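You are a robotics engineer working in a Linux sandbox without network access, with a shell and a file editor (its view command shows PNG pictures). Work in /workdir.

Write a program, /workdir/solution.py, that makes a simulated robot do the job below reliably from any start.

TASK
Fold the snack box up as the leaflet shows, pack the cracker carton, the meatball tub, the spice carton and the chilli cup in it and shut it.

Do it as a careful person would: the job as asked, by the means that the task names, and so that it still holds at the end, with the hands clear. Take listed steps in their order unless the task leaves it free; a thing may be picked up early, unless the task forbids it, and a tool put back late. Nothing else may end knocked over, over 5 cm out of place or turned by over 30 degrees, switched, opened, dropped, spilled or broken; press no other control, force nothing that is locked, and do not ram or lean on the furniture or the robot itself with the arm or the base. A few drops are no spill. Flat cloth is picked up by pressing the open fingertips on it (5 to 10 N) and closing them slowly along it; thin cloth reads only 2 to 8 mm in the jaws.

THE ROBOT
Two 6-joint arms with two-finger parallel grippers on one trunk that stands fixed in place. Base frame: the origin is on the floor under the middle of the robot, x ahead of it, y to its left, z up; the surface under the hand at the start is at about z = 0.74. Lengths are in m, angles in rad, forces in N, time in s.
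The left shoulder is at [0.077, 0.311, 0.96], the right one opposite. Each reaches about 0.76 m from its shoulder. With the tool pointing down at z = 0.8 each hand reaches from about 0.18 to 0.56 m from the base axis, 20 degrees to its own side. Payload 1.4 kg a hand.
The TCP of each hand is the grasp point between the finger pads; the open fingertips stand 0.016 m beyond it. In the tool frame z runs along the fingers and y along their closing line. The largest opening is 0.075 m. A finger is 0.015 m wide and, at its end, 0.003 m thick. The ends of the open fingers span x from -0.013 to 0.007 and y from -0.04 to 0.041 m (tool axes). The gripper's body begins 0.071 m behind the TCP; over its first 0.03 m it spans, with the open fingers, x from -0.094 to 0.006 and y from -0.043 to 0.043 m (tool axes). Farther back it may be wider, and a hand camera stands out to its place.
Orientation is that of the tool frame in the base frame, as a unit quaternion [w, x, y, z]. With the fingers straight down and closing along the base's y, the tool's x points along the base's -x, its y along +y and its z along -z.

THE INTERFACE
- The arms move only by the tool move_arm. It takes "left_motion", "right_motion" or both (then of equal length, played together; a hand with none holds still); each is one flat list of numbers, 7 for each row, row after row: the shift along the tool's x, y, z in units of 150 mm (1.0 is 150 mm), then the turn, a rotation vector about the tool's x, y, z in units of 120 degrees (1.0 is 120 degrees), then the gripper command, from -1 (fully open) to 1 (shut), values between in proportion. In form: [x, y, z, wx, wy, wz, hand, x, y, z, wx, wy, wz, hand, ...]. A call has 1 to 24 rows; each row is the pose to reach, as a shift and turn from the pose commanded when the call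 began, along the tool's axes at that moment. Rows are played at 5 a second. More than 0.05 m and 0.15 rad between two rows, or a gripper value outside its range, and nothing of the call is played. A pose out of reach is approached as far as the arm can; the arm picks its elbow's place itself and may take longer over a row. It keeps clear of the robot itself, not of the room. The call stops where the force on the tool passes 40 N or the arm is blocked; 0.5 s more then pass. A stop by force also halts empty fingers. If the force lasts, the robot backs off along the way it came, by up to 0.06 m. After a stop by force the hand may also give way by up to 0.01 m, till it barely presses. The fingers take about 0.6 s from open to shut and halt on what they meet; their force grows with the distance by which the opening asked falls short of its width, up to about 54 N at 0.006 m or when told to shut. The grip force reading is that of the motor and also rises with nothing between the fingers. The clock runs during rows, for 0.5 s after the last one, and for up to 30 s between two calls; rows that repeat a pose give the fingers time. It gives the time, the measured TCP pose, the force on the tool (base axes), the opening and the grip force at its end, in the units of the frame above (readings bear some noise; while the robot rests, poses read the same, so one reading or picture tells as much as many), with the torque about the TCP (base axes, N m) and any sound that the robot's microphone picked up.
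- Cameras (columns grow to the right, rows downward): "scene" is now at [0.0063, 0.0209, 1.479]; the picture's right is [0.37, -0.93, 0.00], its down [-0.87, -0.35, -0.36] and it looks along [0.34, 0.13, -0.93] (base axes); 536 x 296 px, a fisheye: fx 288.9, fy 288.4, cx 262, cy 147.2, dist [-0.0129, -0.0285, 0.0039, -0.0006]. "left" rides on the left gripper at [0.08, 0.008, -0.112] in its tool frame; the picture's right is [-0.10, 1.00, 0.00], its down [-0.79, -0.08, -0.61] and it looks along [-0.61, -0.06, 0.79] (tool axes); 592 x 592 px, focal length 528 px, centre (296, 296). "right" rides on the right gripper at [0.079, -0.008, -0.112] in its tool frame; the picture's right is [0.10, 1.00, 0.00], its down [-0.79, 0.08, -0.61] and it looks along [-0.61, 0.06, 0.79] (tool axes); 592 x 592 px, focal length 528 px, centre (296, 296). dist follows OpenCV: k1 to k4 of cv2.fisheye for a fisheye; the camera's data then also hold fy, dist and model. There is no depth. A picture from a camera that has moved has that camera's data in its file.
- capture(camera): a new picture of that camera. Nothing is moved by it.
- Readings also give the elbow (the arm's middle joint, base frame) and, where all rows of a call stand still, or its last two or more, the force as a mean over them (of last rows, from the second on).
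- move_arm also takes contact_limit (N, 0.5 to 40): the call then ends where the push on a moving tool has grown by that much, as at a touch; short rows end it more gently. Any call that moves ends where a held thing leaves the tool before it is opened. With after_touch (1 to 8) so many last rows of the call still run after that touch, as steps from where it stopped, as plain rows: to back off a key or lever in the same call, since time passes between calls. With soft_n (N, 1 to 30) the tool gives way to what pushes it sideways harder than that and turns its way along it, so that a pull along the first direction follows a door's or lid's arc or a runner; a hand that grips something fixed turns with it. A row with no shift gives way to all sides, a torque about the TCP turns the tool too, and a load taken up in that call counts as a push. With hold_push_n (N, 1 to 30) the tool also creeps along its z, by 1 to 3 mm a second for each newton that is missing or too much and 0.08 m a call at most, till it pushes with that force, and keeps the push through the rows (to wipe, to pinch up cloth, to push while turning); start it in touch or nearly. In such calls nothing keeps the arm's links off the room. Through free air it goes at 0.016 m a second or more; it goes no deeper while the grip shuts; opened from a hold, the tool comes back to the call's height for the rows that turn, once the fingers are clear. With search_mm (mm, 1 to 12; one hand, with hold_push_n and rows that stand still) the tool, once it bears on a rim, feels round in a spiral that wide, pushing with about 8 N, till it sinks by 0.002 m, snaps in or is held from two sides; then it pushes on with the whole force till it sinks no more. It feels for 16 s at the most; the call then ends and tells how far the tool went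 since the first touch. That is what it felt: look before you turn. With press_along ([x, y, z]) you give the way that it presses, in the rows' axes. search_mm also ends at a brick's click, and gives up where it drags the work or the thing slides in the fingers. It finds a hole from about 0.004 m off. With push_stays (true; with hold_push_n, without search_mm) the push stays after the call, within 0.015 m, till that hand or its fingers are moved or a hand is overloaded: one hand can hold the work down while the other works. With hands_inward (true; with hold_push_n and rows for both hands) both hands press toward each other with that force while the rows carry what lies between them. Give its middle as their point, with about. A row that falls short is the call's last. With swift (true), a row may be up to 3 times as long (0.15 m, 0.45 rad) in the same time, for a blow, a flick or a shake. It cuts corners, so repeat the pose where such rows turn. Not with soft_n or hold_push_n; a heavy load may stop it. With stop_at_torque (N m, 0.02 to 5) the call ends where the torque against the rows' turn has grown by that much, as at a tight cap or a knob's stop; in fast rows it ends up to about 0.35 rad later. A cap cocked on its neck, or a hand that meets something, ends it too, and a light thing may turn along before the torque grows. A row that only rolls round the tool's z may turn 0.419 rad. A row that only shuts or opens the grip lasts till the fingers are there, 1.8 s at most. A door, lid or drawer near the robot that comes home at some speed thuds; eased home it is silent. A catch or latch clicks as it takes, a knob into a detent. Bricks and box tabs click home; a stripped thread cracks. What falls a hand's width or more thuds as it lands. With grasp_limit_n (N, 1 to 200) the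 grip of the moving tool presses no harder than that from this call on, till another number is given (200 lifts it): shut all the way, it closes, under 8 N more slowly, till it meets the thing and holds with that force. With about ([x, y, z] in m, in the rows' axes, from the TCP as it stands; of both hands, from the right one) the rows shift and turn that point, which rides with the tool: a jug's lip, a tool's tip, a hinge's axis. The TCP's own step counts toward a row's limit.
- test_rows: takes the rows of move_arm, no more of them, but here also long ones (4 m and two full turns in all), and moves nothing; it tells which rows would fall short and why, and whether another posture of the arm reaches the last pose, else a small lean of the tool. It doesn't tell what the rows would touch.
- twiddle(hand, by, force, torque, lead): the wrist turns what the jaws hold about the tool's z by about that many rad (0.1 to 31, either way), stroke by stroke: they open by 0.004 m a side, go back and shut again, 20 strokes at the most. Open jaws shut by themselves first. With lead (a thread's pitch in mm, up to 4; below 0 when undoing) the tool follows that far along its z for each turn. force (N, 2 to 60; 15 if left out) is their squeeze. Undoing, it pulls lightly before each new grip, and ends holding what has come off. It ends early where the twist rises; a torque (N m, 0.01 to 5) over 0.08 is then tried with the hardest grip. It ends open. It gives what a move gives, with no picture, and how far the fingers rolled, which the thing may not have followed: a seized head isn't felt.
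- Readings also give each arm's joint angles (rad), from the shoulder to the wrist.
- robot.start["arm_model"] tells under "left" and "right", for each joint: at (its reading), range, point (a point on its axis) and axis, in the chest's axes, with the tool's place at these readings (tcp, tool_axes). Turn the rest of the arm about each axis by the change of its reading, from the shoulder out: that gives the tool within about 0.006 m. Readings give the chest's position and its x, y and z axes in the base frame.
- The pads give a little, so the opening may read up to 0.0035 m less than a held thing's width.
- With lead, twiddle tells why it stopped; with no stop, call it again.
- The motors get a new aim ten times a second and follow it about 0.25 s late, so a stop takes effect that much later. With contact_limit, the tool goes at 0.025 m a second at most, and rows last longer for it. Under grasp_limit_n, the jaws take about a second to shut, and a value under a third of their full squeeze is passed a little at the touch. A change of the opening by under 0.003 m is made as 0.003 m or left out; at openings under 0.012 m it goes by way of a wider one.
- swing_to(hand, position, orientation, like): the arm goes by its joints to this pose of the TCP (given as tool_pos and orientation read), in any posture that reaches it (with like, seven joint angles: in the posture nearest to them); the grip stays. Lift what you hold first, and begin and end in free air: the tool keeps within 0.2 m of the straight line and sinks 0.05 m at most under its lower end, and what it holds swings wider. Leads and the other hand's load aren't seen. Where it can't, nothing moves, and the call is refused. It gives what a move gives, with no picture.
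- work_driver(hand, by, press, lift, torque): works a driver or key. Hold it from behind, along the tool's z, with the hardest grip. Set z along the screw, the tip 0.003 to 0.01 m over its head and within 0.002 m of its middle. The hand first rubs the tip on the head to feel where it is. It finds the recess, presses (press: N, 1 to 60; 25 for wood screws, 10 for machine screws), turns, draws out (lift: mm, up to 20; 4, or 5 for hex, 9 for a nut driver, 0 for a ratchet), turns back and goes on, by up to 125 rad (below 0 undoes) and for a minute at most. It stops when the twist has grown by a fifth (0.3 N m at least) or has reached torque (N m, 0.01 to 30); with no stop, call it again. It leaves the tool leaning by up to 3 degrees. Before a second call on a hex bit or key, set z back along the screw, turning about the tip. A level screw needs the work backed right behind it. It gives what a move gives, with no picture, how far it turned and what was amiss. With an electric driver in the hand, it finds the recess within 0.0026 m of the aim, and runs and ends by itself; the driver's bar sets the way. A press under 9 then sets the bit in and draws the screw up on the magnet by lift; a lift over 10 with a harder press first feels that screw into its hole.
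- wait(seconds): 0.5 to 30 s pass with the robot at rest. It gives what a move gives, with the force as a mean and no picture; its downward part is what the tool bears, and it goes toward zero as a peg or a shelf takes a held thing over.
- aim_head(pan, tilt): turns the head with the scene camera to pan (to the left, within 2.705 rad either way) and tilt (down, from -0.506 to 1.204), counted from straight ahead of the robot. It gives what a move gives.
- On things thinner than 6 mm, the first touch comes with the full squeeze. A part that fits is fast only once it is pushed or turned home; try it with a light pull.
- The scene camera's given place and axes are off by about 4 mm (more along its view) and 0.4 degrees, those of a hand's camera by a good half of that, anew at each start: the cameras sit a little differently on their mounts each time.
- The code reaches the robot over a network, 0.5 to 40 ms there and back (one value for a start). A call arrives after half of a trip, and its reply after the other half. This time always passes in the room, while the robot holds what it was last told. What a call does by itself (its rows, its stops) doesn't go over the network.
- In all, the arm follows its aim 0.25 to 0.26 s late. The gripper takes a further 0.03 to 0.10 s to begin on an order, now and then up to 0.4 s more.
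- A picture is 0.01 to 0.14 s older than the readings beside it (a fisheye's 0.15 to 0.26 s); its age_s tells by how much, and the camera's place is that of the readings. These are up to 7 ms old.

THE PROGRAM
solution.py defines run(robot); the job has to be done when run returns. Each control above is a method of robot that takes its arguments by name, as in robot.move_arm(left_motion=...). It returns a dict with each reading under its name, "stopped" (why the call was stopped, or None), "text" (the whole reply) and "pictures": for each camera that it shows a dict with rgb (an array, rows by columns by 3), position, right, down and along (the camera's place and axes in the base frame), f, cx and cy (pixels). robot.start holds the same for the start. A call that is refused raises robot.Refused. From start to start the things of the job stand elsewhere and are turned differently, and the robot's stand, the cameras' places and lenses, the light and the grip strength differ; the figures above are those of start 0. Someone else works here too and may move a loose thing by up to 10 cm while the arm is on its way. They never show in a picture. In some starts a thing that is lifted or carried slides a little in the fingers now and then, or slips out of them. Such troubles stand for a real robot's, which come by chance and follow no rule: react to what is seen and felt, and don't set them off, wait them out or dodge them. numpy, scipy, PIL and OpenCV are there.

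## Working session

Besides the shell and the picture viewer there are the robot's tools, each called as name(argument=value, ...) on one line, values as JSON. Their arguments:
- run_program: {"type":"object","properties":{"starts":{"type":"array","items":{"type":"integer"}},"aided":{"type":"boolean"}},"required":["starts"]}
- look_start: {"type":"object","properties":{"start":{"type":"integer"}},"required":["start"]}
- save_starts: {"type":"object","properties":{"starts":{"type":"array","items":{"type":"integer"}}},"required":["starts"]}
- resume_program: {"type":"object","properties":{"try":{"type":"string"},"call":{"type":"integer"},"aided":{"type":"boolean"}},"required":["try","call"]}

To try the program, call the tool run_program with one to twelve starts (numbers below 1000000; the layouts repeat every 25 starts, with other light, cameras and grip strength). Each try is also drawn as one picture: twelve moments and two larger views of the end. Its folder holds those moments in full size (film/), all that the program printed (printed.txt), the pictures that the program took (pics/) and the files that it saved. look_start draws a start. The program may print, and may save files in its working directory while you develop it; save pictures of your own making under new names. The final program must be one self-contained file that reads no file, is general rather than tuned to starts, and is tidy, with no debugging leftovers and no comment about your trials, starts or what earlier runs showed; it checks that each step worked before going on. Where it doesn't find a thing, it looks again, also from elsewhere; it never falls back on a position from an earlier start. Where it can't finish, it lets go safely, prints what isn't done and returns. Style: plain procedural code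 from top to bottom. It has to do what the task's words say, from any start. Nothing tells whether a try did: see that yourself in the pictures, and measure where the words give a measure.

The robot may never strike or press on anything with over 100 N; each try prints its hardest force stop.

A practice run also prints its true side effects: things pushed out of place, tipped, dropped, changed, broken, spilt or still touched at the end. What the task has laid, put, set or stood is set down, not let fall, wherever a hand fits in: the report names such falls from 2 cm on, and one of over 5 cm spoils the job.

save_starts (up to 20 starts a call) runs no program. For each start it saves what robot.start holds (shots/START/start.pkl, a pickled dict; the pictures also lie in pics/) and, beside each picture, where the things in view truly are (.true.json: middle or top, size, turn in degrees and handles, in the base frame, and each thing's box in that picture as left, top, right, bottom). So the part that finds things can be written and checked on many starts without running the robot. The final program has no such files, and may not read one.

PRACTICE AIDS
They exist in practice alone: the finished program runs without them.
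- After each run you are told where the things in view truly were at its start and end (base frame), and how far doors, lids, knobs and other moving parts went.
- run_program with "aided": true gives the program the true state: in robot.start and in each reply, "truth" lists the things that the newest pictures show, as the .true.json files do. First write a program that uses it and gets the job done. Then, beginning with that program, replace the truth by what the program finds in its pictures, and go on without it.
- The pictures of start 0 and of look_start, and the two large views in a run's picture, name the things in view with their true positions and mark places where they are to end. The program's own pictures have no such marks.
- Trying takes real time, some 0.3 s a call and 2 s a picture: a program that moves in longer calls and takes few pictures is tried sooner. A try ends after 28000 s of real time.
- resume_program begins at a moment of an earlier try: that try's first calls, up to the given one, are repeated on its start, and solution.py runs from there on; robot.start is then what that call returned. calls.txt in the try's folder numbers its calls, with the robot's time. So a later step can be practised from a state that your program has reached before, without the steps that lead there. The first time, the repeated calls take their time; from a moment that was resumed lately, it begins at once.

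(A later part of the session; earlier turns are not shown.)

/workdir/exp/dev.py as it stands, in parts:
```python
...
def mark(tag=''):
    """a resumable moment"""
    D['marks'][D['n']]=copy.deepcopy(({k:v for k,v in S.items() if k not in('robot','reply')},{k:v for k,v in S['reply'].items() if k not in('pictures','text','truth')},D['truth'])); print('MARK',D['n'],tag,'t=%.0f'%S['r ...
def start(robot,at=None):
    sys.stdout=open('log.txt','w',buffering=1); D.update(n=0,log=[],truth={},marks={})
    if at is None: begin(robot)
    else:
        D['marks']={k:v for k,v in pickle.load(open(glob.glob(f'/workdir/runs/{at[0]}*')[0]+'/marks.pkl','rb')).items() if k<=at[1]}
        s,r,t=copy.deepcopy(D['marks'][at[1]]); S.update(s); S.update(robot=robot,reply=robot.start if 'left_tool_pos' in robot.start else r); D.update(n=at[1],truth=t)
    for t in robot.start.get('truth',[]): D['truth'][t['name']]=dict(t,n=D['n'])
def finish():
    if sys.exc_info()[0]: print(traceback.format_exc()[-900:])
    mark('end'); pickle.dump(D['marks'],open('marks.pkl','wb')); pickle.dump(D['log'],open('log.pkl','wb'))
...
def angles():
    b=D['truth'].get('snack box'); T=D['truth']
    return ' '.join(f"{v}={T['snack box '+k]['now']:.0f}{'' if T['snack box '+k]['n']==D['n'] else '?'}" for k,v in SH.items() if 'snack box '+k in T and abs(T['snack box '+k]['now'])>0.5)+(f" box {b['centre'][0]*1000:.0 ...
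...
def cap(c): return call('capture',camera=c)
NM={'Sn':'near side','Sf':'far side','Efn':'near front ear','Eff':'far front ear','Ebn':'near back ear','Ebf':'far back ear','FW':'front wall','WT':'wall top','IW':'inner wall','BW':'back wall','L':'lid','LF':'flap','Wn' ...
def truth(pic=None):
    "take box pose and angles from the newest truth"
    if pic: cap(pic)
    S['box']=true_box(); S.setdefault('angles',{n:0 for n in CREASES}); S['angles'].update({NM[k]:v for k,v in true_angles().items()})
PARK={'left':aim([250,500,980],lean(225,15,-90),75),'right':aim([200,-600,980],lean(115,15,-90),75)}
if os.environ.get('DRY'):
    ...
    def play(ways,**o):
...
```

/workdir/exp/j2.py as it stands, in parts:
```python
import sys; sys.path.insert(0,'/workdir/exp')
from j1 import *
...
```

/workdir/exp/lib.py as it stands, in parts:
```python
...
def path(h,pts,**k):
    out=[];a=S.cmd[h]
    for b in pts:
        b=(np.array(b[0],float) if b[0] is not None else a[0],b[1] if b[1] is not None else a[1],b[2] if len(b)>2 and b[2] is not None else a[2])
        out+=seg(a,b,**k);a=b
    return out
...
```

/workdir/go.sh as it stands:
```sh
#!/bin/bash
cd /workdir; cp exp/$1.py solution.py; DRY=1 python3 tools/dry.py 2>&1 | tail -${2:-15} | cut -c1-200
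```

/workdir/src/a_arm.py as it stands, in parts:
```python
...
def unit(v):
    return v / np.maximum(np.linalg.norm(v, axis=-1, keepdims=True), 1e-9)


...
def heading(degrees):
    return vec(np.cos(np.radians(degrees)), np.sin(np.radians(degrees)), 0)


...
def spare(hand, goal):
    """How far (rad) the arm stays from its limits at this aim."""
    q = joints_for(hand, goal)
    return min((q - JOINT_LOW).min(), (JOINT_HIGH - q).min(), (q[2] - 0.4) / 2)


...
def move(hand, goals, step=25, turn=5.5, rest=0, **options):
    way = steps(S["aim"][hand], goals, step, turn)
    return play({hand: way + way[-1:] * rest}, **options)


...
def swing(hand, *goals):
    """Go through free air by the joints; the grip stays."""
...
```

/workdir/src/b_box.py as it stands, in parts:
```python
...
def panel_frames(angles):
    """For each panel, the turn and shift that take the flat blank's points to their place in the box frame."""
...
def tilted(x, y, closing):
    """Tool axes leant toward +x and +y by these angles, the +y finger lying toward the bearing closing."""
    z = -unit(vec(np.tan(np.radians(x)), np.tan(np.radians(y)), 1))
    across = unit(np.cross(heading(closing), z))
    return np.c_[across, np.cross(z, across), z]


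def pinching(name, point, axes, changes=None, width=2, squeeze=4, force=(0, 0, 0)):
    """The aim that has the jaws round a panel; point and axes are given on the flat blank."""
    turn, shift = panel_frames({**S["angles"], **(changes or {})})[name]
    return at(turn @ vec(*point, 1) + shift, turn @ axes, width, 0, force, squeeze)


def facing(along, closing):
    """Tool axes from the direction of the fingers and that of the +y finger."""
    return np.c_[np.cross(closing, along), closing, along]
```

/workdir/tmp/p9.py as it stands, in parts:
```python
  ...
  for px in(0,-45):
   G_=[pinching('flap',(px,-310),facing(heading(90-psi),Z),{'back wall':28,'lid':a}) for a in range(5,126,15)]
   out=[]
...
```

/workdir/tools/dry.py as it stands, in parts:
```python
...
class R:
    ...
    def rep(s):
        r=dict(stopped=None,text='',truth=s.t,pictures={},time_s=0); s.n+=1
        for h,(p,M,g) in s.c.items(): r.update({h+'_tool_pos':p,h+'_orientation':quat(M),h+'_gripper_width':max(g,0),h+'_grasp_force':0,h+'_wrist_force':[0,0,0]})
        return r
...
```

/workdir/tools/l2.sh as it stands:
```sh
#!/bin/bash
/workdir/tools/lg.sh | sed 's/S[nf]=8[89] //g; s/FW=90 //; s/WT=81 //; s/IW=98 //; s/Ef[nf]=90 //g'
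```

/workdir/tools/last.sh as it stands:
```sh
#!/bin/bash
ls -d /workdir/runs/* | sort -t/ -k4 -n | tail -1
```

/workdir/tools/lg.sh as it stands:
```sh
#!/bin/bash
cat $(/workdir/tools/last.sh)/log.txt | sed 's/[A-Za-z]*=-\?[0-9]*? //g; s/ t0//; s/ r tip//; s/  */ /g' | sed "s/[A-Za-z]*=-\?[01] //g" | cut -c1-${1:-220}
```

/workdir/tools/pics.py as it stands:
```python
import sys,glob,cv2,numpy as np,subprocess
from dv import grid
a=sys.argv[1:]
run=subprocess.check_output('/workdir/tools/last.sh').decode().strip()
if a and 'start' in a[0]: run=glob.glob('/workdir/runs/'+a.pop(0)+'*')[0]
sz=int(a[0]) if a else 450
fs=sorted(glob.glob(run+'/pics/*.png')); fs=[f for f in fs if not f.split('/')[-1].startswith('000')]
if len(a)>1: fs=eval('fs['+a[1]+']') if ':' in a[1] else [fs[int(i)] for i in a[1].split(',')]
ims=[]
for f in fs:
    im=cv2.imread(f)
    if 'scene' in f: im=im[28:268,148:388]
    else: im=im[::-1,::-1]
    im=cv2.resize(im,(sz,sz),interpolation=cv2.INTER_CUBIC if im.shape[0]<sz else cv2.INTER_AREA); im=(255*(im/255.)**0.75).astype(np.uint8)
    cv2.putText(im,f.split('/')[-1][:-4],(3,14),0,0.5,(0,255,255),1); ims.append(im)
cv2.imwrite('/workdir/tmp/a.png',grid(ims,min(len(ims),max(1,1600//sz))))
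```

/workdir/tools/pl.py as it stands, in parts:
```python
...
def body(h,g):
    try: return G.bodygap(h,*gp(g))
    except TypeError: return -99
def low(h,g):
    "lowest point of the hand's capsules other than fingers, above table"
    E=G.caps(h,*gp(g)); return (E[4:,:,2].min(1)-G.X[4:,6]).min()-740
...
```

```bash
cd /workdir; cat > exp/j3.py <<'E'
import sys; sys.path.insert(0,'/workdir/exp')
from j2 import *
def lid_up(psi=40,top=120):
    ax=facing(heading(90-psi),Z); A=S['angles']; b0,l0=A['back wall'],A['lid']; d=ax[:2,2]
    G=lambda b,a,w=2,sq=4,o=0,F=(0,0,0):pinching('flap',vec(0,-308)-o*d,ax,{'back wall':b,'lid':a-b},w,sq,F)
    swing(h,G(b0,b0+l0,50,0,55)); move(h,[G(b0,b0+l0,50,0,40),G(b0,b0+l0,50,0)],step=20)
    move(h,[G(b0,b0+l0)],rest=3,grasp_limit_n=40); rep(h,'pinch')
    move(h,[G(b0+(50-b0)*t,b0+l0+(90-b0-l0)*t) for t in np.linspace(0,1,9)[1:]]); rep(h,'upright')
    move(h,[G(30,90,F=(0,0,-3)),G(10,90,F=(0,0,-6)),G(0,90,F=(0,0,-8))]); rep(h,'down'); cap('scene')
    for a in(105,top):
        move(h,[G(0,a,F=(0,-0.1*(a-97),-8.5))]); cap('scene'); rep(h,a)
    move(h,[G(0,90,F=(0,0,-6)),G(10,90,F=(0,0,-3)),G(25,88)]); rep(h,'back')
    move(h,[G(25,88,30,0),G(25,88,30,0),G(25,88,30,0,45)],step=20); truth('scene'); print('rest',angles()); mark('lid')
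def run(robot):
    start(robot,('076',360))
    try: lid_up()
    except Exception as e: print('FAIL',e)
    finally: finish()
E
./go.sh j3 12
```

```text
call 361 ['run:16', 'lid_up:6'] row 20 right unreachable [ 0.4 -0.4  0.9] q=[-0.6  1.   1.1  1.5  1.1 -0.2] .. row 23 right unreachable [ 0.4 -0.5  0.9] q=[-0.8  1.   1.1  1.6  0.9 -0.6]
call 362 ['run:16', 'lid_up:6'] row 0 right unreachable [ 0.4 -0.5  0.9] q=[-0.8  1.   1.1  1.6  0.8 -0.7] .. row 5 right unreachable [ 0.3 -0.6  0.9] q=[-1.1  1.1  1.   1.7  0.6 -1.2]
call 363 ['run:16', 'lid_up:6'] row 0 right unreachable [ 0.3 -0.5  0.9] q=[-1.   1.   1.1  1.6  0.5 -1.1]
```

resume_program(try="076_start4", call=360, aided=true)

```text
start 4: the program ran to its end; ended at 544 s after 17 calls; force stops 0; side effects: none; picture: runs/077_start4/film.png
truly, at the start (base frame, m): snack box middle [0.392, -0.187, 0.741], turned -180.0 degrees; cracker carton middle [0.344, 0.103, 0.761], turned 144.0 degrees; snack box inside top [0.392, -0.189, 0.743], turned -180.0 degrees; meatball tub middle [0.513, 0.233, 0.762], turned 144.0 degrees; spice carton middle [0.437, 0.128, 0.76], turned 144.0 degrees; chilli cup middle [0.414, 0.225, 0.761], turned 144.0 degrees; snack box right front ear middle [0.275, -0.08, 0.741], turned to -0.0 degrees (shut 90.0, open 0.0); snack box right side middle [0.275, -0.187, 0.741], turned to 0.0 degrees (shut 90.0, open 0.0); goods board middle [0.426, 0.173, 0.746], turned 144.0 degrees; snack box front wall middle [0.391, -0.081, 0.741], turned to -0.0 degrees (shut 90.0, open 0.0); snack box wall top middle [0.391, -0.053, 0.741], turned to -0.0 degrees (shut 90.0, open 0.0); snack box inner wall middle [0.391, -0.025, 0.741], turned to -0.0 degrees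 (shut 90.0, open 0.0); snack box right back ear middle [0.276, -0.293, 0.741], turned to 0.0 degrees (shut 90.0, open 0.0); snack box back wall middle [0.392, -0.293, 0.741], turned to -0.0 degrees (shut 90.0, open 0.0); snack box left front ear middle [0.507, -0.079, 0.741], turned to -0.0 degrees (shut 90.0, open 0.0); snack box left side middle [0.508, -0.186, 0.741], turned to 0.0 degrees (shut 90.0, open 0.0)
truly, at the end (base frame, m): snack box middle [0.366, -0.23, 0.741], turned -175.0 degrees; cracker carton middle [0.344, 0.103, 0.761], turned 144.0 degrees; snack box inside top [0.366, -0.232, 0.743], turned -175.0 degrees; meatball tub middle [0.513, 0.233, 0.762], turned 144.0 degrees; spice carton middle [0.437, 0.128, 0.76], turned 144.0 degrees; chilli cup middle [0.414, 0.225, 0.761], turned 144.0 degrees; snack box lid middle [0.383, -0.425, 0.795], turned to 3.3 degrees (shut 90.0, open 0.0); snack box right lid wing middle [0.278, -0.437, 0.796], turned to 0.1 degrees (shut 90.0, open 0.0); snack box lid flap middle [0.391, -0.511, 0.837], turned to 0.1 degrees (shut 90.0, open 0.0); snack box right back ear middle [0.309, -0.314, 0.766], turned to 89.6 degrees (shut 90.0, open 0.0); snack box back wall middle [0.375, -0.334, 0.751], turned to 22.9 degrees (shut 90.0, open 0.0); snack box left back ear middle [0.438, -0.307, 0.767], turned to 80.4 degrees (shut 90.0, open 0.0); snack box left lid wing middle [0.489, -0.418, 0.796], turned to 0.9 degrees (shut 90.0, open 0.0); snack box right side middle [0.275, -0.238, 0.766], turned to 89.2 degrees (shut 90.0, open 0.0); snack box left side middle [0.458, -0.222, 0.766], turned to 88.7 degrees (shut 90.0, open 0.0); snack box wall top middle [0.359, -0.152, 0.791], turned to 76.7 degrees (shut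 90.0, open 0.0)
truly, parts that move: snack box right front ear turns from 90 (shut) to 0 (open) degrees: -0 at the start, -0 to -0 on the way, -0 at the end; snack box right side turns from 90 (shut) to 0 (open) degrees: 0 at the start, 0 to 91.6 on the way, 89.2 at the end; snack box front wall turns from 90 (shut) to 0 (open) degrees: -0 at the start, -0 to 89.6 on the way, 89.6 at the end; snack box wall top turns from 90 (shut) to 0 (open) degrees: -0 at the start, -0 to 81 on the way, 76.7 at the end; snack box inner wall turns from 90 (shut) to 0 (open) degrees: -0 at the start, -0 to 102.3 on the way, 102.3 at the end; snack box right back ear turns from 90 (shut) to 0 (open) degrees: 0 at the start, 0 to 172 on the way, 89.6 at the end; snack box back wall turns from 90 (shut) to 0 (open) degrees: -0 at the start, -1.1 to 87.1 on the way, 22.9 at the end; snack box left front ear turns from 90 (shut) to 0 (open) degrees: -0 at the start, -0 to -0 on the way, -0 at the end
```

```bash
cd /workdir; tools/l2.sh; cd tools; python3 pics.py 400 -4:
```

```text
 >> 361 right hand out of reach, approached as far as the arm can: row 22 (row 22: joint 4 at its end (1 is at the shoulder); short by 0.007 m and 0.052 rad)
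 >> 364 right hand out of reach, approached as far as the arm can: row 9 (row 9: joint 4 at its end (1 is at the shoulder); short by 0.013 m and 0.087 rad)
367 pinch [ -0.9 -274.3 112.4] F [-0.6 -0.8 1. ] w 0.0 28.3 | Ebn=90 Ebf=80 WT=77 BW=23 L=3 box 366 -230 0 y5
368 upright [ -0.3 -113.8 217. ] F [ 0.3 0. -0.4] w 0.0 28.5 | Ebn=90 Ebf=80 WT=77 BW=23 L=3 box 366 -230 0 y5
369 down [ -37.1 -118.4 144.5] F [-0.7 -0.1 1. ] w 0.0 29.2 | Ebn=90 Ebf=80 WT=77 BW=23 L=3 box 366 -230 0 y5
372 105 [-43.8 -84. 135.1] F [-0.4 0.3 1. ] w 0.0 29.2 | Ebn=90 Ebf=80 WT=77 IW=102 BW=23 L=3 box 366 -230 0 y5
374 120 [-35.4 -51.6 124.7] F [-0.6 0.4 1. ] w 0.0 28.4 | Ebn=90 Ebf=80 WT=77 IW=102 BW=23 L=3 box 366 -230 0 y5
375 back [ -0.8 -131.9 195. ] F [-0.9 -0.1 1.4] w 0.0 29.1 | Ebn=90 Ebf=80 WT=77 BW=23 L=3 box 366 -230 0 y5
rest Ebn=90 Ebf=80 WT=77 BW=23 L=3 box 366 -230 0 y5
MARK 377 lid t=544
MARK 377 end t=544
```

View /workdir/tmp/a.png

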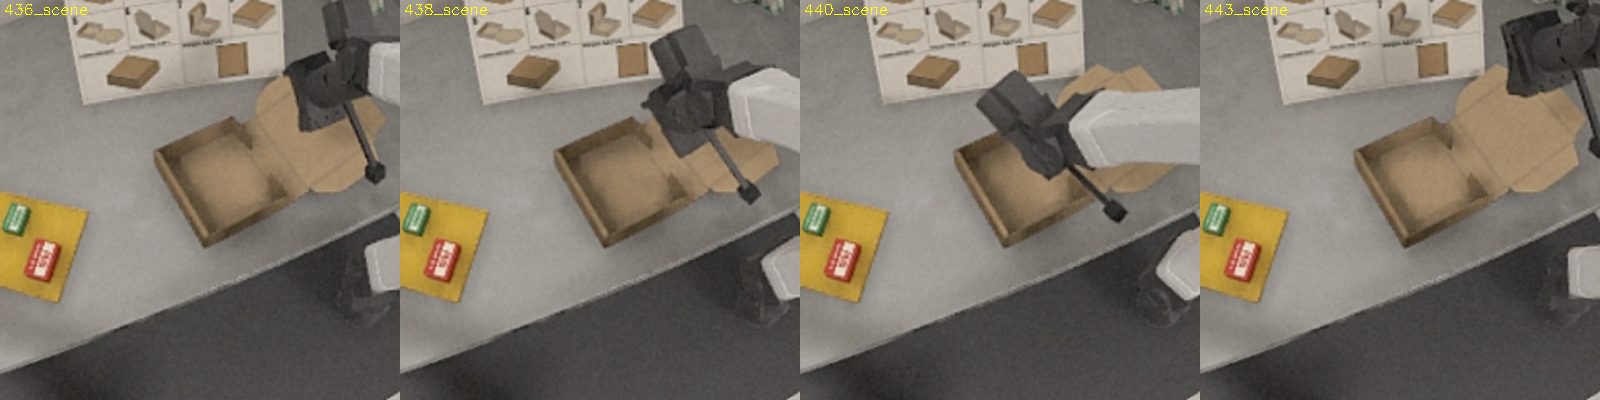

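```bash
cd /workdir; sed -i 's/psi=40,top/psi=56,top/' exp/j3.py; ./go.sh j3 12
```

```text
(no output)
```

resume_program(try="076_start4", call=360, aided=true)

```text
start 4: the program ran to its end; ended at 542 s after 14 calls; force stops 0; side effects: none; picture: runs/078_start4/film.png
truly, at the start (base frame, m): snack box middle [0.392, -0.187, 0.741], turned -180.0 degrees; cracker carton middle [0.344, 0.103, 0.761], turned 144.0 degrees; snack box inside top [0.392, -0.189, 0.743], turned -180.0 degrees; meatball tub middle [0.513, 0.233, 0.762], turned 144.0 degrees; spice carton middle [0.437, 0.128, 0.76], turned 144.0 degrees; chilli cup middle [0.414, 0.225, 0.761], turned 144.0 degrees; snack box right front ear middle [0.275, -0.08, 0.741], turned to -0.0 degrees (shut 90.0, open 0.0); snack box right side middle [0.275, -0.187, 0.741], turned to 0.0 degrees (shut 90.0, open 0.0); goods board middle [0.426, 0.173, 0.746], turned 144.0 degrees; snack box front wall middle [0.391, -0.081, 0.741], turned to -0.0 degrees (shut 90.0, open 0.0); snack box wall top middle [0.391, -0.053, 0.741], turned to -0.0 degrees (shut 90.0, open 0.0); snack box inner wall middle [0.391, -0.025, 0.741], turned to -0.0 degrees (shut 90.0, open 0.0); snack box right back ear middle [0.276, -0.293, 0.741], turned to 0.0 degrees (shut 90.0, open 0.0); snack box back wall middle [0.392, -0.293, 0.741], turned to -0.0 degrees (shut 90.0, open 0.0); snack box left front ear middle [0.507, -0.079, 0.741], turned to -0.0 degrees (shut 90.0, open 0.0); snack box left side middle [0.508, -0.186, 0.741], turned to 0.0 degrees (shut 90.0, open 0.0)
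truly, at the end (base frame, m): snack box middle [0.355, -0.186, 0.741], turned -174.0 degrees; cracker carton middle [0.344, 0.103, 0.761], turned 144.0 degrees; snack box inside top [0.355, -0.188, 0.743], turned -174.0 degrees; meatball tub middle [0.513, 0.233, 0.762], turned 144.0 degrees; spice carton middle [0.437, 0.128, 0.76], turned 144.0 degrees; chilli cup middle [0.414, 0.225, 0.761], turned 144.0 degrees; snack box lid flap middle [0.373, -0.37, 0.925], turned to 13.3 degrees (shut 90.0, open 0.0); snack box lid middle [0.37, -0.339, 0.834], turned to 42.9 degrees (shut 90.0, open 0.0); snack box right lid wing middle [0.264, -0.351, 0.837], turned to 0.1 degrees (shut 90.0, open 0.0); snack box left lid wing middle [0.475, -0.33, 0.837], turned to 0.9 degrees (shut 90.0, open 0.0); snack box right back ear middle [0.298, -0.27, 0.766], turned to 89.5 degrees (shut 90.0, open 0.0); snack box back wall middle [0.365, -0.289, 0.752], turned to 25.5 degrees (shut 90.0, open 0.0); snack box left back ear middle [0.428, -0.262, 0.767], turned to 80.6 degrees (shut 90.0, open 0.0); snack box right side middle [0.264, -0.195, 0.766], turned to 89.2 degrees (shut 90.0, open 0.0); snack box left side middle [0.447, -0.177, 0.766], turned to 88.4 degrees (shut 90.0, open 0.0); snack box wall top middle [0.347, -0.108, 0.791], turned to 76.7 degrees (shut 90.0, open 0.0)
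truly, parts that move: snack box right front ear turns from 90 (shut) to 0 (open) degrees: -0 at the start, -0 to -0 on the way, -0 at the end; snack box right side turns from 90 (shut) to 0 (open) degrees: 0 at the start, 0 to 89.2 on the way, 89.2 at the end; snack box front wall turns from 90 (shut) to 0 (open) degrees: -0 at the start, -0 to 89.6 on the way, 89.6 at the end; snack box wall top turns from 90 (shut) to 0 (open) degrees: -0 at the start, -0 to 76.7 on the way, 76.7 at the end; snack box inner wall turns from 90 (shut) to 0 (open) degrees: -0 at the start, -0 to -0 on the way, -0 at the end; snack box right back ear turns from 90 (shut) to 0 (open) degrees: 0 at the start, 0 to 89.6 on the way, 89.5 at the end; snack box back wall turns from 90 (shut) to 0 (open) degrees: -0 at the start, -0 to 63.7 on the way, 25.5 at the end; snack box left front ear turns from 90 (shut) to 0 (open) degrees: -0 at the start, -0 to -0 on the way, -0 at the end
```

```bash
cd /workdir; tools/l2.sh; cd tools; python3 pics.py 400 -4:
```

```text
364 pinch [ 0.5 -278.9 117.5] F [ 0.6 0.5 -0.2] w 2.1 50.6 | Ebn=90 Ebf=82 WT=77 BW=27 L=5 box 366 -230 1 y5
365 upright [ 0.1 -114.8 220.8] F [ 4.1 -0.2 -3. ] w 2.1 49.7 | Ebn=90 Ebf=87 WT=77 BW=64 L=18 LF=9 box 369 -217 2 y4 t1
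366 down [ -4.6 -133.8 170.3] F [-1.9 1.2 -5.4] w 2.1 50.0 | Ebn=90 Ebf=80 WT=77 BW=24 L=73 LF=17 box 361 -196 36 y3 t24
369 105 [ -5.9 -93.7 172.6] F [ 7.4 -1.1 -13.2] w 2.1 49.5 | Ebn=90 Ebf=80 WT=77 BW=24 L=83 LF=23 box 364 -191 34 y2 t24
371 120 [ -2.3 -58. 166.9] F [ 8.9 -2.5 -15.9] w 2.2 51.7 | Ebn=90 Ebf=80 WT=77 BW=24 L=94 LF=32 box 366 -191 34 y2 t24
372 back [ -1.5 -131. 195.7] F [-0.7 -0.5 0.6] w 2.1 50.2 | Ebn=90 Ebf=80 WT=77 BW=25 L=46 LF=16 box 354 -186 4 y5 t2
rest Ebn=90 Ebf=81 WT=77 BW=26 L=43 LF=13 box 355 -186 0 y6
MARK 374 lid t=542
MARK 374 end t=542
```

View /workdir/tmp/a.png

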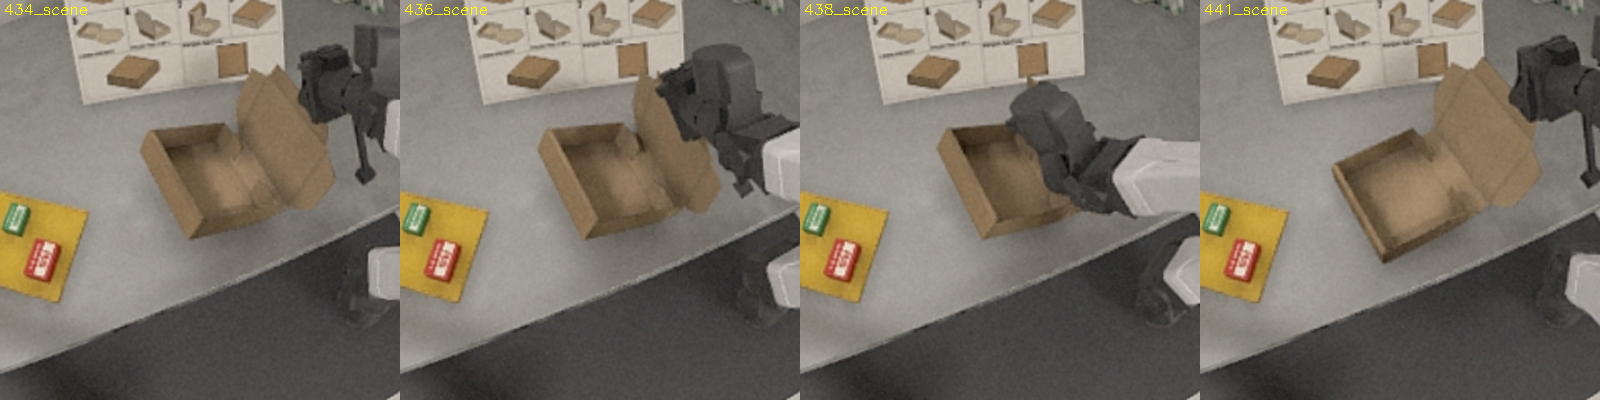

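```bash
cd /workdir; cat > exp/j4.py <<'E'
import sys; sys.path.insert(0,'/workdir/exp')
from j3 import *
def across_v(name,a,spot,down,tau,flip,r=38,extra=0,F=0,back=0,chg={}):
    "jaws across the V of a panel and its parent; spot on the crease (blank), down along it"
    parent,_,out,_=PANELS[name]; out=vec(*out,0); half=np.radians(180-a)/2
    b=-out*np.cos(half)+Z*np.sin(half); c=np.cross(down,b)*flip
    turn,shift=panel_frames({**S['angles'],**chg})[parent]; z=down*np.cos(np.radians(tau))+b*np.sin(np.radians(tau))
    w=2*r*np.sin(half)+2.5/np.cos(half)
    return at(turn@(vec(*spot,1)+(r*np.cos(half)-6)*b-back*down)+shift,turn@facing(z,c),min(75,w+extra),0,F*turn@b if 0 else turn@b*F)
def wing(s,psi,flip,a,w=2,sq=4,o=0,chg={}):
    n=('far' if s>0 else 'near')+' wing'; ax=facing(heading(90+s*psi),flip*Z)
    return pinching(n,vec(s*116,-248)-o*ax[:2,2],ax,{**chg,n:a},w,sq)
E
cat > tmp/p9.py <<'E'
import sys; sys.path.insert(0,'/workdir/tools')
from pl import *
from j4 import across_v,wing
A=S['angles']; A.update({'far side':89,'near side':89,'front wall':90,'back wall':26})
def ok(g,h='right'): 
    s=spare(h,g)
    return s if s<0.03 else min(s,body(h,g)/100,low(h,g)/100)
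sym=lambda v:'#' if v>0.15 else '+' if v>0.05 else '.'
for lid in(43,62):
 A['lid']=lid
 for bx,by,yaw in((355,-186,5),(400,-200,0),(400,-200,-20),(400,-200,25)):
  S['box']=(vec(bx,by,740),yaw); print(lid,bx,by,yaw)
  for end,s in ENDS.items():
    t=[f'{psi},{flip}:'+r for psi in(-20,0,20) for flip in(1,-1) if (r:=''.join(sym(ok(wing(s,psi,flip,a))) for a in range(0,151,15)))[:10].count('.')<2]
    q=[f'{tau},{flip}:'+r for tau,flip in((0,1),(20,1),(40,1),(25,-1),(42,-1),(60,-1)) if (r:=''.join(sym(ok(across_v(end+' wing',a,(s*87,-246),Y,tau,flip))) for a in (70,95,120,145,172))).count('.')<2]
    print(' ',end,*t,' | ',*q)
print(across_v('far wing',100,(87,-246),Y,0,1)['axes'])
E
python3 tmp/p9.py
```

```text
43 355 -186 5
  far  |  0,1:#####
  near -20,1:########### 0,1:##########+ 20,1:##########.  |  40,1:#+++. 25,-1:##### 42,-1:.####
43 400 -200 0
  far  |  0,1:#####
  near -20,1:#+++######+ 0,1:##########. 20,1:#########+.  |  25,-1:##### 42,-1:#####
43 400 -200 -20
  far 0,1:########+..  |  0,1:#####
  near -20,1:#########+. 0,1:#########..  |  25,-1:#####
43 400 -200 25
  far  | 
  near 0,1:########### 20,1:#########+.  |  0,1:###+. 20,1:+###. 25,-1:.#### 42,-1:.+###
62 355 -186 5
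  far  |  0,1:#####
  near -20,1:##########. 0,1:#########..  |  25,-1:##### 42,-1:#####
62 400 -200 0
  far  |  0,1:#####
  near -20,1:#########+. 0,1:#########..  |  25,-1:##### 42,-1:##### 60,-1:###++
62 400 -200 -20
  far -20,1:#########.. 0,1:#########+.  |  0,1:#####
  near 20,-1:.##########  |  25,-1:##### 42,-1:##+++
62 400 -200 25
  far  | 
  near -20,1:#++++###### 0,1:##########+ 20,1:##########.  |  40,1:###+. 25,-1:##### 42,-1:##### 60,-1:.####
[[-1.   0.3 -0. ]
 [ 0.3  1.   0. ]
 [ 0.   0.  -1. ]]
```

```bash
cd /workdir; cat > exp/j4.py <<'E'
import sys; sys.path.insert(0,'/workdir/exp')
from j3 import *
def across_v(name,a,spot,down,tau,flip,extra=0,F=0,back=0,A=31,B=40.8):
    "jaws across the V of a panel and its parent; spot on the crease (blank), down along it"
    parent,_,out,_=PANELS[name]; out=vec(*out,0); a=np.radians(a)
    pa=-out*A; pb=B*(out*np.cos(a)+Z*np.sin(a)); g=max(np.arctan2((pb-pa)@out,(pb-pa)@Z),(np.pi-a)/4)
    n=out*np.sin(g)+Z*np.cos(g); b=-out*np.cos(g)+Z*np.sin(g); u=max(pb@b,pa@b)+5
    lo=-u*np.tan(g)-1.2; hi=pb@n+1.2
    turn,shift=panel_frames(S['angles'])[parent]; z=down*np.cos(np.radians(tau))+b*np.sin(np.radians(tau))
    return at(turn@(vec(*spot,1)+(u-6)*b+(lo+hi)/2*n-back*down)+shift,turn@facing(z,np.cross(down,b)*flip),min(75,hi-lo+extra),0,-F*turn@out)
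def wing(s,psi,flip,a,w=2,sq=4,o=0,chg={}):
    n=('far' if s>0 else 'near')+' wing'; ax=facing(heading(90+s*psi),flip*Z)
    return pinching(n,vec(s*116,-248)-o*ax[:2,2],ax,{**chg,n:a},w,sq)
def wall_hold(x=0,F=8):
    R=tilted(-30,0,90); swing(l,at([x,78,100],R,35)); move(l,[at([x,78,75],R,35),at([x,78,28],R,35)]); move(l,[at([x,78,28],R,15)])
    move(l,[at([x,78,28],R,9,0,(0,0,0),9)],rest=3,grasp_limit_n=25); move(l,[at([x,78,28],R,9,0,(0,0,-F),9)]); rep(l,'hold')
def wall_free():
    g=dict(S['aim'][l],force=0*Z); move(l,[g]); g=dict(g,width=35,squeeze=0); move(l,[g,g,dict(g,tip=g['tip']+60*Z)])
def wing_turn(s,psi,flip,top):
    n=('far' if s>0 else 'near')+' wing'; a0=S['angles'][n]; G=lambda *a,**k:wing(s,psi,flip,*a,**k)
    swing(h,G(a0,35,0,90)); move(h,[G(a0,35,0,60),G(a0,35,0)]); move(h,[G(a0)],rest=3,grasp_limit_n=45); rep(h,'pinch')
    for a in np.linspace(a0,top,4)[1:]:
        move(h,[G(b) for b in np.linspace(a0,a,6)[1:]],turn=8); rep(h,'%.0f'%a); a0=a
    back=top-62
    move(h,[G(b) for b in np.linspace(a0,back,8)[1:]],turn=8); rep(h,'back')
    move(h,[G(back,25,0),G(back,25,0),G(back,25,0,90)]); cap(h); truth('scene'); print('rest',angles())
def wing_flat(s,tau,flip):
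    n=('far' if s>0 else 'near')+' wing'; a0=S['angles'][n]; G=lambda a,**k:across_v(n,a,(s*87,-246),Y,tau,flip,**k)
    swing(h,G(a0,extra=20,back=100)); move(h,[G(a0,extra=20,back=85)],rest=1,grasp_limit_n=40); move(h,[G(a0,extra=20)]); rep(h,'in'); cap(h)
    for a1 in(100,125,150,174):
        play({h:[G(a,F=0.7 if a<110 else 0) for a in np.linspace(a0,a1,5)[1:]]},persist=2); rep(h,a1); a0=a1
    play({h:[G(a) for a in(160,145,130,115,100)]+[G(90,extra=15)]*2},persist=2); move(h,[G(90,extra=15,back=95)]); cap(h); truth('scene'); print('rest',angles())
def run(robot):
    start(robot,('078',374))
    try:
        wall_hold(); truth('scene')
        wing_turn(1,0,1,100); wing_turn(1,0,-1,150); mark('far turned'); wing_flat(1,0,1); mark('far flat')
        wing_turn(-1,0,1,142); mark('near turned'); wing_flat(-1,25,-1); mark('near flat')
    except Exception as e: print('FAIL',e)
    finally: finish()
E
sed -i "s/^def truth(pic=None):/def truth(pic=None,keep=False):/" exp/dev.py
./go.sh j4 22
```

```text
call 379 ['run:36', 'wall_hold:16'] row 1 left body 4
call 381 ['run:37', 'wing_turn:21'] row 22 right unreachable [ 0.5 -0.4  1. ] q=[-0.3  0.7  0.8  1.5  1.2 -0.4] .. row 23 right unreachable [ 0.5 -0.4  1. ] q=[-0.3  0.8  0.7  1.6  1.2 -0.4]
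call 382 ['run:37', 'wing_turn:21'] row 0 right unreachable [ 0.5 -0.4  1. ] q=[-0.3  0.8  0.6  1.6  1.2 -0.4] .. row 5 right unreachable [ 0.5 -0.4  1. ] q=[-0.3  1.1  0.3  1.9  1.2 -0.4]
call 383 ['run:37', 'wing_turn:21'] row 0 right unreachable [ 0.5 -0.4  0.9] q=[-0.3  1.1  0.3  1.8  1.2 -0.4] .. row 2 right unreachable [ 0.5 -0.4  0.9] q=[-0.2  1.   0.6  1.6  1.2 -0.4]
call 389 ['run:37', 'wing_turn:26'] row 4 right unreachable [ 0.5 -0.4  1. ] q=[-0.2  0.9  0.7  1.6  1.2 -1. ] .. row 5 right unreachable [ 0.5 -0.4  1. ] q=[-0.2  1.   0.4  1.9  1.2 -1. ]
call 392 ['run:37', 'wing_turn:21'] row 0 right unreachable [ 0.5 -0.4  1. ] q=[-0.2  0.9  0.4  1.8  1.2 -0.9] .. row 23 right unreachable [ 0.5 -0.4  1. ] q=[-0.3  0.6  1.   1.6  1.2  2.1]
call 393 ['run:37', 'wing_turn:21'] row 0 right unreachable [ 0.5 -0.4  1. ] q=[-0.3  0.6  1.1  1.6  1.2  2.2] .. row 3 right unreachable [ 0.5 -0.4  1. ] q=[-0.4  0.6  1.1  1.5  1.3  2.6]
call 394 ['run:37', 'wing_turn:21'] row 0 right unreachable [ 0.5 -0.4  1. ] q=[-0.3  0.6  1.2  1.5  1.2  2.6] .. row 4 right unreachable [ 0.5 -0.3  0.9] q=[-0.3  0.6  1.5  1.1  1.2  2.7]
call 395 ['run:37', 'wing_turn:21'] row 0 right unreachable [ 0.5 -0.4  0.9] q=[-0.3  0.6  1.5  1.2  1.2  2.7] .. row 3 right unreachable [ 0.5 -0.4  0.9] q=[-0.3  0.6  1.5  1.2  1.2  2.7]
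call 396 ['run:37', 'wing_turn:23'] row 0 right unreachable [ 0.5 -0.3  0.9] q=[-0.3  0.6  1.5  1.1  1.2  2.6] .. row 6 right unreachable [ 0.5 -0.3  0.9] q=[-0.3  0.6  1.5  1.2  1.2  2.1]
call 400 ['run:37', 'wing_turn:26'] row 5 right unreachable [ 0.5 -0.4  1. ] q=[-0.4  0.7  1.   1.6  1.3  1.1]
call 403 ['run:37', 'wing_flat:29'] row 0 right unreachable [ 0.4 -0.4  1. ] q=[-0.4  0.6  1.1  1.6  1.3  1. ] .. row 4 right unreachable [ 0.4 -0.4  1. ] q=[-0.6  0.4  1.3  1.5  1.3  0.8]
call 405 ['run:37', 'wing_flat:29'] row 2 right body -4 .. row 3 right body -24
call 412 ['run:37', 'wing_flat:32'] row 2 right unreachable [ 0.4 -0.4  1. ] q=[-0.3  0.8  1.   1.5  1.2  0.2] .. row 3 right unreachable [ 0.4 -0.4  1. ] q=[-0.3  0.8  0.8  1.7  1.2  0.1]
call 415 ['run:38', 'wing_turn:21'] row 0 right unreachable [ 0.4 -0.4  1. ] q=[-0.4  0.7  0.9  1.6  1.2  0.1] .. row 5 right unreachable [ 0.4 -0.4  1. ] q=[-0.5  0.5  1.3  1.6  1.3 -0.3]
call 426 ['run:38', 'wing_flat:29'] row 1 right unreachable [ 0.6 -0.2  0.8] q=[ 0.   1.4  0.3  1.5  0.8 -1.6] .. row 2 right unreachable [ 0.6 -0.2  0.8] q=[ 0.   1.5  0.3  1.4  0.8 -1.7]
call 427 ['run:38', 'wing_flat:29'] row 0 right unreachable [ 0.6 -0.2  0.8] q=[ 0.   1.5  0.3  1.4  0.8 -1.7] .. row 23 right unreachable [ 0.6 -0.2  0.8] q=[ 0.   1.5  0.3  1.4  0.8 -1.7]
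call 428 ['run:38', 'wing_flat:29'] row 0 right unreachable [ 0.6 -0.2  0.8] q=[ 0.   1.5  0.3  1.4  0.8 -1.7] .. row 23 right unreachable [ 0.6 -0.2  0.8] q=[ 0.   1.5  0.3  1.4  0.8 -1.7]
call 429 ['run:38', 'wing_flat:29'] row 0 right unreachable [ 0.6 -0.2  0.8] q=[ 0.   1.5  0.3  1.4  0.8 -1.7] .. row 23 right unreachable [ 0.6 -0.2  0.8] q=[ 0.   1.5  0.3  1.4  0.8 -1.7]
call 430 ['run:38', 'wing_flat:29'] row 0 right unreachable [ 0.6 -0.2  0.8] q=[ 0.   1.5  0.3  1.4  0.8 -1.7] .. row 17 right unreachable [ 0.6 -0.2  0.8] q=[ 0.   1.5  0.3  1.4  0.8 -1.7]
call 431 ['run:38', 'wing_flat:29'] row 0 right unreachable [ 0.6 -0.2  0.8] q=[ 0.   1.5  0.3  1.4  0.8 -1.7] .. row 3 right unreachable [ 0.6 -0.2  0.8] q=[ 0.   1.5  0.3  1.4  0.8 -1.7]
call 433 ['run:38', 'wing_flat:31'] row 6 right unreachable [ 0.3 -0.4  0.9] q=[-0.5  0.3  2.   1.2  0.9 -2.1] .. row 8 right unreachable [ 0.3 -0.4  0.9] q=[-0.6  0.2  2.1  1.2  0.9 -2.1]
```

```bash
cd /workdir; cat > tmp/p9.py <<'E'
import sys; sys.path.insert(0,'/workdir/tools')
from pl import *
from j4 import across_v,wing
A=S['angles']; A.update({'far side':89,'near side':89,'front wall':90,'back wall':26})
def ok(g,h='right'): 
    s=spare(h,g)
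    return s if s<0.03 else min(s,body(h,g)/100,low(h,g)/100)
def span(s,psi,flip,a0):
    if min(ok(wing(s,psi,flip,a0,o=o)) for o in(0,40))<0.06: return 0
    top=0
    for a in range(a0,156,5):
        if ok(wing(s,psi,flip,a))<0.06: break
        top=a
    return top if top and ok(wing(s,psi,flip,max(top-62,top//3),o=40))>0.06 else 0
for lid in(5,43,62):
 A['lid']=lid
 for bx,by,yaw in itertools.product((360,400),(-235,-310),(-40,-20,0)):
  S['box']=(vec(bx,by,740),yaw); o=f'{lid} {bx} {by} {yaw:3}'
  for end,s in ENDS.items():
    t=max((span(s,psi,flip,0),psi,flip) for psi in(-30,-20,-10,0,15,30) for flip in(1,-1))
    q=max((round(min(ok(across_v(end+' wing',a,(s*87,-246),Y,tau,flip)) for a in (65,95,120,174)),2),tau,flip) for tau,flip in((-15,1),(0,1),(20,1),(40,1),(25,-1),(42,-1),(60,-1)))
    o+=f' | {end} {t} {q[0]:.2f} {q[1:]}'
  print(o)
E
python3 tmp/p9.py
```

```text
5 360 -235 -40 | far (75, 0, 1) 0.10 (0, 1) | near (0, 30, 1) -0.31 (0, 1)
5 360 -235 -20 | far (35, -20, 1) 0.37 (-15, 1) | near (0, 30, 1) 0.02 (-15, 1)
5 360 -235   0 | far (0, 30, 1) -0.16 (-15, 1) | near (0, 30, 1) -0.10 (0, 1)
5 360 -310 -40 | far (40, -20, 1) 0.31 (-15, 1) | near (0, 30, 1) -0.08 (-15, 1)
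5 360 -310 -20 | far (20, -30, 1) 0.02 (-15, 1) | near (0, 30, 1) 0.01 (0, 1)
5 360 -310   0 | far (0, 30, 1) -0.56 (-15, 1) | near (0, 30, 1) -0.40 (0, 1)
5 400 -235 -40 | far (85, 0, 1) 0.12 (0, 1) | near (0, 30, 1) -0.31 (25, -1)
5 400 -235 -20 | far (40, -30, 1) 0.42 (-15, 1) | near (0, 30, 1) 0.02 (-15, 1)
5 400 -235   0 | far (0, 30, 1) -0.42 (-15, 1) | near (0, 30, 1) -0.15 (0, 1)
5 400 -310 -40 | far (55, -10, 1) 0.31 (-15, 1) | near (0, 30, 1) -0.02 (-15, 1)
5 400 -310 -20 | far (20, -30, 1) 0.03 (-15, 1) | near (130, 30, 1) 0.01 (0, 1)
5 400 -310   0 | far (0, 30, 1) -0.51 (-15, 1) | near (0, 30, 1) -0.52 (0, 1)
43 360 -235 -40 | far (140, 15, 1) 0.65 (0, 1) | near (0, 30, 1) -0.30 (40, 1)
43 360 -235 -20 | far (110, 0, 1) 0.70 (-15, 1) | near (150, -20, 1) 0.12 (25, -1)
43 360 -235   0 | far (90, -10, 1) 0.54 (-15, 1) | near (155, 0, 1) 0.34 (25, -1)
43 360 -310 -40 | far (115, 0, 1) 0.73 (-15, 1) | near (0, 30, 1) -0.17 (25, -1)
43 360 -310 -20 | far (95, -10, 1) 0.60 (-15, 1) | near (155, -10, 1) 0.40 (25, -1)
43 360 -310   0 | far (55, -20, 1) 0.42 (-15, 1) | near (155, 15, 1) 0.14 (25, -1)
43 400 -235 -40 | far (130, 0, 1) 0.75 (-15, 1) | near (75, -20, 1) -0.22 (42, -1)
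43 400 -235 -20 | far (115, 0, 1) 0.66 (-15, 1) | near (140, -20, 1) 0.40 (25, -1)
43 400 -235   0 | far (70, -20, 1) 0.45 (-15, 1) | near (155, -10, 1) 0.40 (25, -1)
43 400 -310 -40 | far (120, 0, 1) 0.72 (-15, 1) | near (135, -20, 1) 0.02 (25, -1)
43 400 -310 -20 | far (95, -10, 1) 0.54 (-15, 1) | near (150, -10, 1) 0.50 (25, -1)
43 400 -310   0 | far (45, -30, 1) 0.31 (-15, 1) | near (155, 15, 1) 0.18 (25, -1)
62 360 -235 -40 | far (145, 0, 1) 0.61 (-15, 1) | near (80, -10, 1) -0.28 (25, -1)
62 360 -235 -20 | far (130, 0, 1) 0.64 (-15, 1) | near (130, -30, 1) -0.08 (60, -1)
62 360 -235   0 | far (105, -10, 1) 0.64 (-15, 1) | near (145, -20, 1) 0.61 (25, -1)
62 360 -310 -40 | far (130, 0, 1) 0.65 (-15, 1) | near (110, -10, 1) -0.09 (60, -1)
62 360 -310 -20 | far (115, 0, 1) 0.66 (-15, 1) | near (140, -20, 1) 0.36 (25, -1)
62 360 -310   0 | far (95, -10, 1) 0.60 (-15, 1) | near (155, -10, 1) 0.46 (25, -1)
62 400 -235 -40 | far (145, 0, 1) 0.57 (-15, 1) | near (155, 15, -1) -0.01 (60, -1)
62 400 -235 -20 | far (130, 0, 1) 0.59 (-15, 1) | near (120, -20, 1) 0.31 (25, -1)
62 400 -235   0 | far (105, -10, 1) 0.53 (-15, 1) | near (140, -20, 1) 0.70 (25, -1)
62 400 -310 -40 | far (135, 0, 1) 0.60 (-15, 1) | near (115, -30, 1) 0.08 (25, -1)
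62 400 -310 -20 | far (115, -10, 1) 0.58 (-15, 1) | near (135, -20, 1) 0.66 (25, -1)
62 400 -310   0 | far (95, -10, 1) 0.48 (-15, 1) | near (150, -10, 1) 0.56 (25, -1)
```

```bash
cd /workdir; python3 - <<'E'
s=open('exp/j4.py').read()
i=s.index('def wall_hold')
s=s[:i]+'''def wall_hold(x=-20,F=8,to=None):
    R=tilted(-35,0,90); swing(l,at([x,78,100],R,35)); move(l,[at([x,78,75],R,35),at([x,78,28],R,35)]); move(l,[at([x,78,28],R,15)])
    move(l,[at([x,78,28],R,9,0,(0,0,0),9)],rest=3,grasp_limit_n=25)
    if to: S['box']=to; move(l,[at([x,78,29],R,9,0,(0,0,0),9)],step=12,turn=3)
    move(l,[at([x,78,28],R,9,0,(0,0,-F),9)]); rep(l,'hold')
def wall_free():
    g=dict(S['aim'][l],force=0*Z); move(l,[g]); g=dict(g,width=35,squeeze=0); move(l,[g,g,dict(g,tip=g['tip']+60*Z)])
def shifted(g,d): return dict(g,tip=g['tip']+rot(Z,S['box'][1])@vec(*d))
def wing_turn(s,psi,flip,top):
    n=('far' if s>0 else 'near')+' wing'; a0=S['angles'][n]; G=lambda *a,**k:wing(s,psi,flip,*a,**k)
    swing(h,shifted(G(a0,35,0,40),(0,-60,-20))); move(h,[G(a0,35,0,40)]); move(h,[G(a0,35,0)]); move(h,[G(a0)],rest=3,grasp_limit_n=45); rep(h,'pinch')
    for a in np.linspace(a0,top,4)[1:]:
        move(h,[G(b) for b in np.linspace(a0,a,6)[1:]],turn=8); rep(h,'%.0f'%a); a0=a
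    back=0.6*top-12
    move(h,[G(b) for b in np.linspace(a0,back,8)[1:]],turn=8); rep(h,'back')
    move(h,[G(back,25,0),G(back,25,0),G(back,25,0,38),shifted(G(back,25,0,38),(s*25,-15,0))]); cap(h); truth('scene'); print('rest',angles())
def wing_flat(s,tau,flip):
    n=('far' if s>0 else 'near')+' wing'; a0=S['angles'][n]; G=lambda a,**k:across_v(n,a,(s*87,-246),Y,tau,flip,**k)
    g=G(a0,extra=20); b=g['axes'][:,0]*flip; b=unit(b*[1,1,0])
    move(h,[dict(S['aim'][h],tip=S['aim'][h]['tip']-20*b),dict(g,tip=g['tip']-55*b,width=75)],grasp_limit_n=40); move(h,[g]); rep(h,'in'); cap(h)
    for a1 in([a0+20] if a0<70 else [])+[100,125,150,174]:
        play({h:[G(a,F=np.clip((a-a0)/8,0,(95-a0)/16)*(a<112)) for a in np.linspace(a0,a1,5)[1:]]},persist=2); rep(h,a1); a0=a1
    g=G(90,extra=25); b=unit(g['axes'][:,0]*flip*[1,1,0])
    play({h:[G(a) for a in(160,145,130,115,100)]+[g]*2},persist=2); move(h,[dict(g,tip=g['tip']-55*b)]); cap(h); truth('scene'); print('rest',angles())
def run(robot):
    start(robot,('078',374))
    try:
        wall_hold(to=(vec(380,-200,740),-18)); truth('scene'); mark('held')
        wing_turn(1,0,1,108); mark('far turned'); wing_flat(1,0,1); mark('far flat')
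        wing_turn(-1,-15,1,130); mark('near turned'); wing_flat(-1,25,-1); mark('near flat')
    except Exception as e: print('FAIL',e)
    finally: finish()
'''
open('exp/j4.py','w').write(s)
s=open('exp/dev.py').read()
s=s.replace("    if pic: cap(pic)\n","    if pic: cap(pic)\n    if os.environ.get('DRY') and 'angles' in S: return\n")
open('exp/dev.py','w').write(s)
s=open('exp/j4.py').read()
s=s.replace("cap(h); truth('scene'); print('rest',angles())\ndef wing_flat","S['angles'][n]=back; cap(h); truth('scene'); print('rest',angles())\ndef wing_flat")
open('exp/j4.py','w').write(s)
E
./go.sh j4 22
```

```text
call 377 ['run:41', 'wall_hold:15'] row 1 left body -8 .. row 2 left body -15
call 378 ['run:41', 'wall_hold:15'] row 0 left body -9
call 379 ['run:41', 'wall_hold:16'] row 0 left body -15 .. row 3 left body -15
call 380 ['run:41', 'wall_hold:17'] row 0 left body -3
```

```bash
cd /workdir; sed -i 's/def wall_hold(x=-20/def wall_hold(x=5/; s/R=tilted(-35,0,90); swing(l,at(\[x,78,100/R=tilted(-28,0,90); swing(l,at([x,78,100/' exp/j4.py; ./go.sh j4 22
```

```text
(no output)
```

resume_program(try="078_start4", call=374, aided=true)

```text
start 4: the program ran to its end; ended at 650 s after 88 calls; force stops 0; side effects: snack box front is still touched; snack box inner is still touched; picture: runs/079_start4/film.png
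truly, at the start (base frame, m): snack box middle [0.392, -0.187, 0.741], turned -180.0 degrees; cracker carton middle [0.344, 0.103, 0.761], turned 144.0 degrees; snack box inside top [0.392, -0.189, 0.743], turned -180.0 degrees; meatball tub middle [0.513, 0.233, 0.762], turned 144.0 degrees; spice carton middle [0.437, 0.128, 0.76], turned 144.0 degrees; chilli cup middle [0.414, 0.225, 0.761], turned 144.0 degrees; snack box right front ear middle [0.275, -0.08, 0.741], turned to -0.0 degrees (shut 90.0, open 0.0); snack box right side middle [0.275, -0.187, 0.741], turned to 0.0 degrees (shut 90.0, open 0.0); goods board middle [0.426, 0.173, 0.746], turned 144.0 degrees; snack box front wall middle [0.391, -0.081, 0.741], turned to -0.0 degrees (shut 90.0, open 0.0); snack box wall top middle [0.391, -0.053, 0.741], turned to -0.0 degrees (shut 90.0, open 0.0); snack box inner wall middle [0.391, -0.025, 0.741], turned to -0.0 degrees (shut 90.0, open 0.0); snack box right back ear middle [0.276, -0.293, 0.741], turned to 0.0 degrees (shut 90.0, open 0.0); snack box back wall middle [0.392, -0.293, 0.741], turned to -0.0 degrees (shut 90.0, open 0.0); snack box left front ear middle [0.507, -0.079, 0.741], turned to -0.0 degrees (shut 90.0, open 0.0); snack box left side middle [0.508, -0.186, 0.741], turned to 0.0 degrees (shut 90.0, open 0.0)
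truly, at the end (base frame, m): snack box middle [0.374, -0.191, 0.741], turned 162.0 degrees; cracker carton middle [0.344, 0.103, 0.761], turned 144.0 degrees; snack box inside top [0.373, -0.193, 0.743], turned 162.0 degrees; snack box right lid wing middle [0.212, -0.342, 0.792], turned to 0.5 degrees (shut 90.0, open 0.0); snack box lid flap middle [0.289, -0.446, 0.848], turned to 1.5 degrees (shut 90.0, open 0.0); snack box lid middle [0.313, -0.373, 0.79], turned to 34.0 degrees (shut 90.0, open 0.0); snack box right side middle [0.286, -0.162, 0.766], turned to 88.6 degrees (shut 90.0, open 0.0); snack box left side middle [0.461, -0.22, 0.766], turned to 88.6 degrees (shut 90.0, open 0.0); snack box back wall middle [0.34, -0.292, 0.743], turned to 2.8 degrees (shut 90.0, open 0.0); snack box right back ear middle [0.288, -0.245, 0.767], turned to 89.3 degrees (shut 90.0, open 0.0); snack box left lid wing middle [0.402, -0.393, 0.807], turned to 80.4 degrees (shut 90.0, open 0.0); snack box left back ear middle [0.409, -0.292, 0.767], turned to 75.9 degrees (shut 90.0, open 0.0); goods board middle [0.426, 0.173, 0.746], turned 144.0 degrees; snack box leaflet middle [0.692, -0.283, 0.873], turned -102.0 degrees
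truly, parts that move: snack box right front ear turns from 90 (shut) to 0 (open) degrees: -0 at the start, -0 to -0 on the way, -0 at the end; snack box right side turns from 90 (shut) to 0 (open) degrees: 0 at the start, 0 to 89.2 on the way, 88.6 at the end; snack box front wall turns from 90 (shut) to 0 (open) degrees: -0 at the start, -0 to 89.7 on the way, 89.7 at the end; snack box wall top turns from 90 (shut) to 0 (open) degrees: -0 at the start, -0 to 77.2 on the way, 74.1 at the end; snack box inner wall turns from 90 (shut) to 0 (open) degrees: -0 at the start, -0 to 103.2 on the way, 103.2 at the end; snack box right back ear turns from 90 (shut) to 0 (open) degrees: 0 at the start, 0 to 89.6 on the way, 89.3 at the end; snack box back wall turns from 90 (shut) to 0 (open) degrees: -0 at the start, -0 to 63.7 on the way, 2.8 at the end; snack box left front ear turns from 90 (shut) to 0 (open) degrees: -0 at the start, -0 to 89.7 on the way, 89.7 at the end
```

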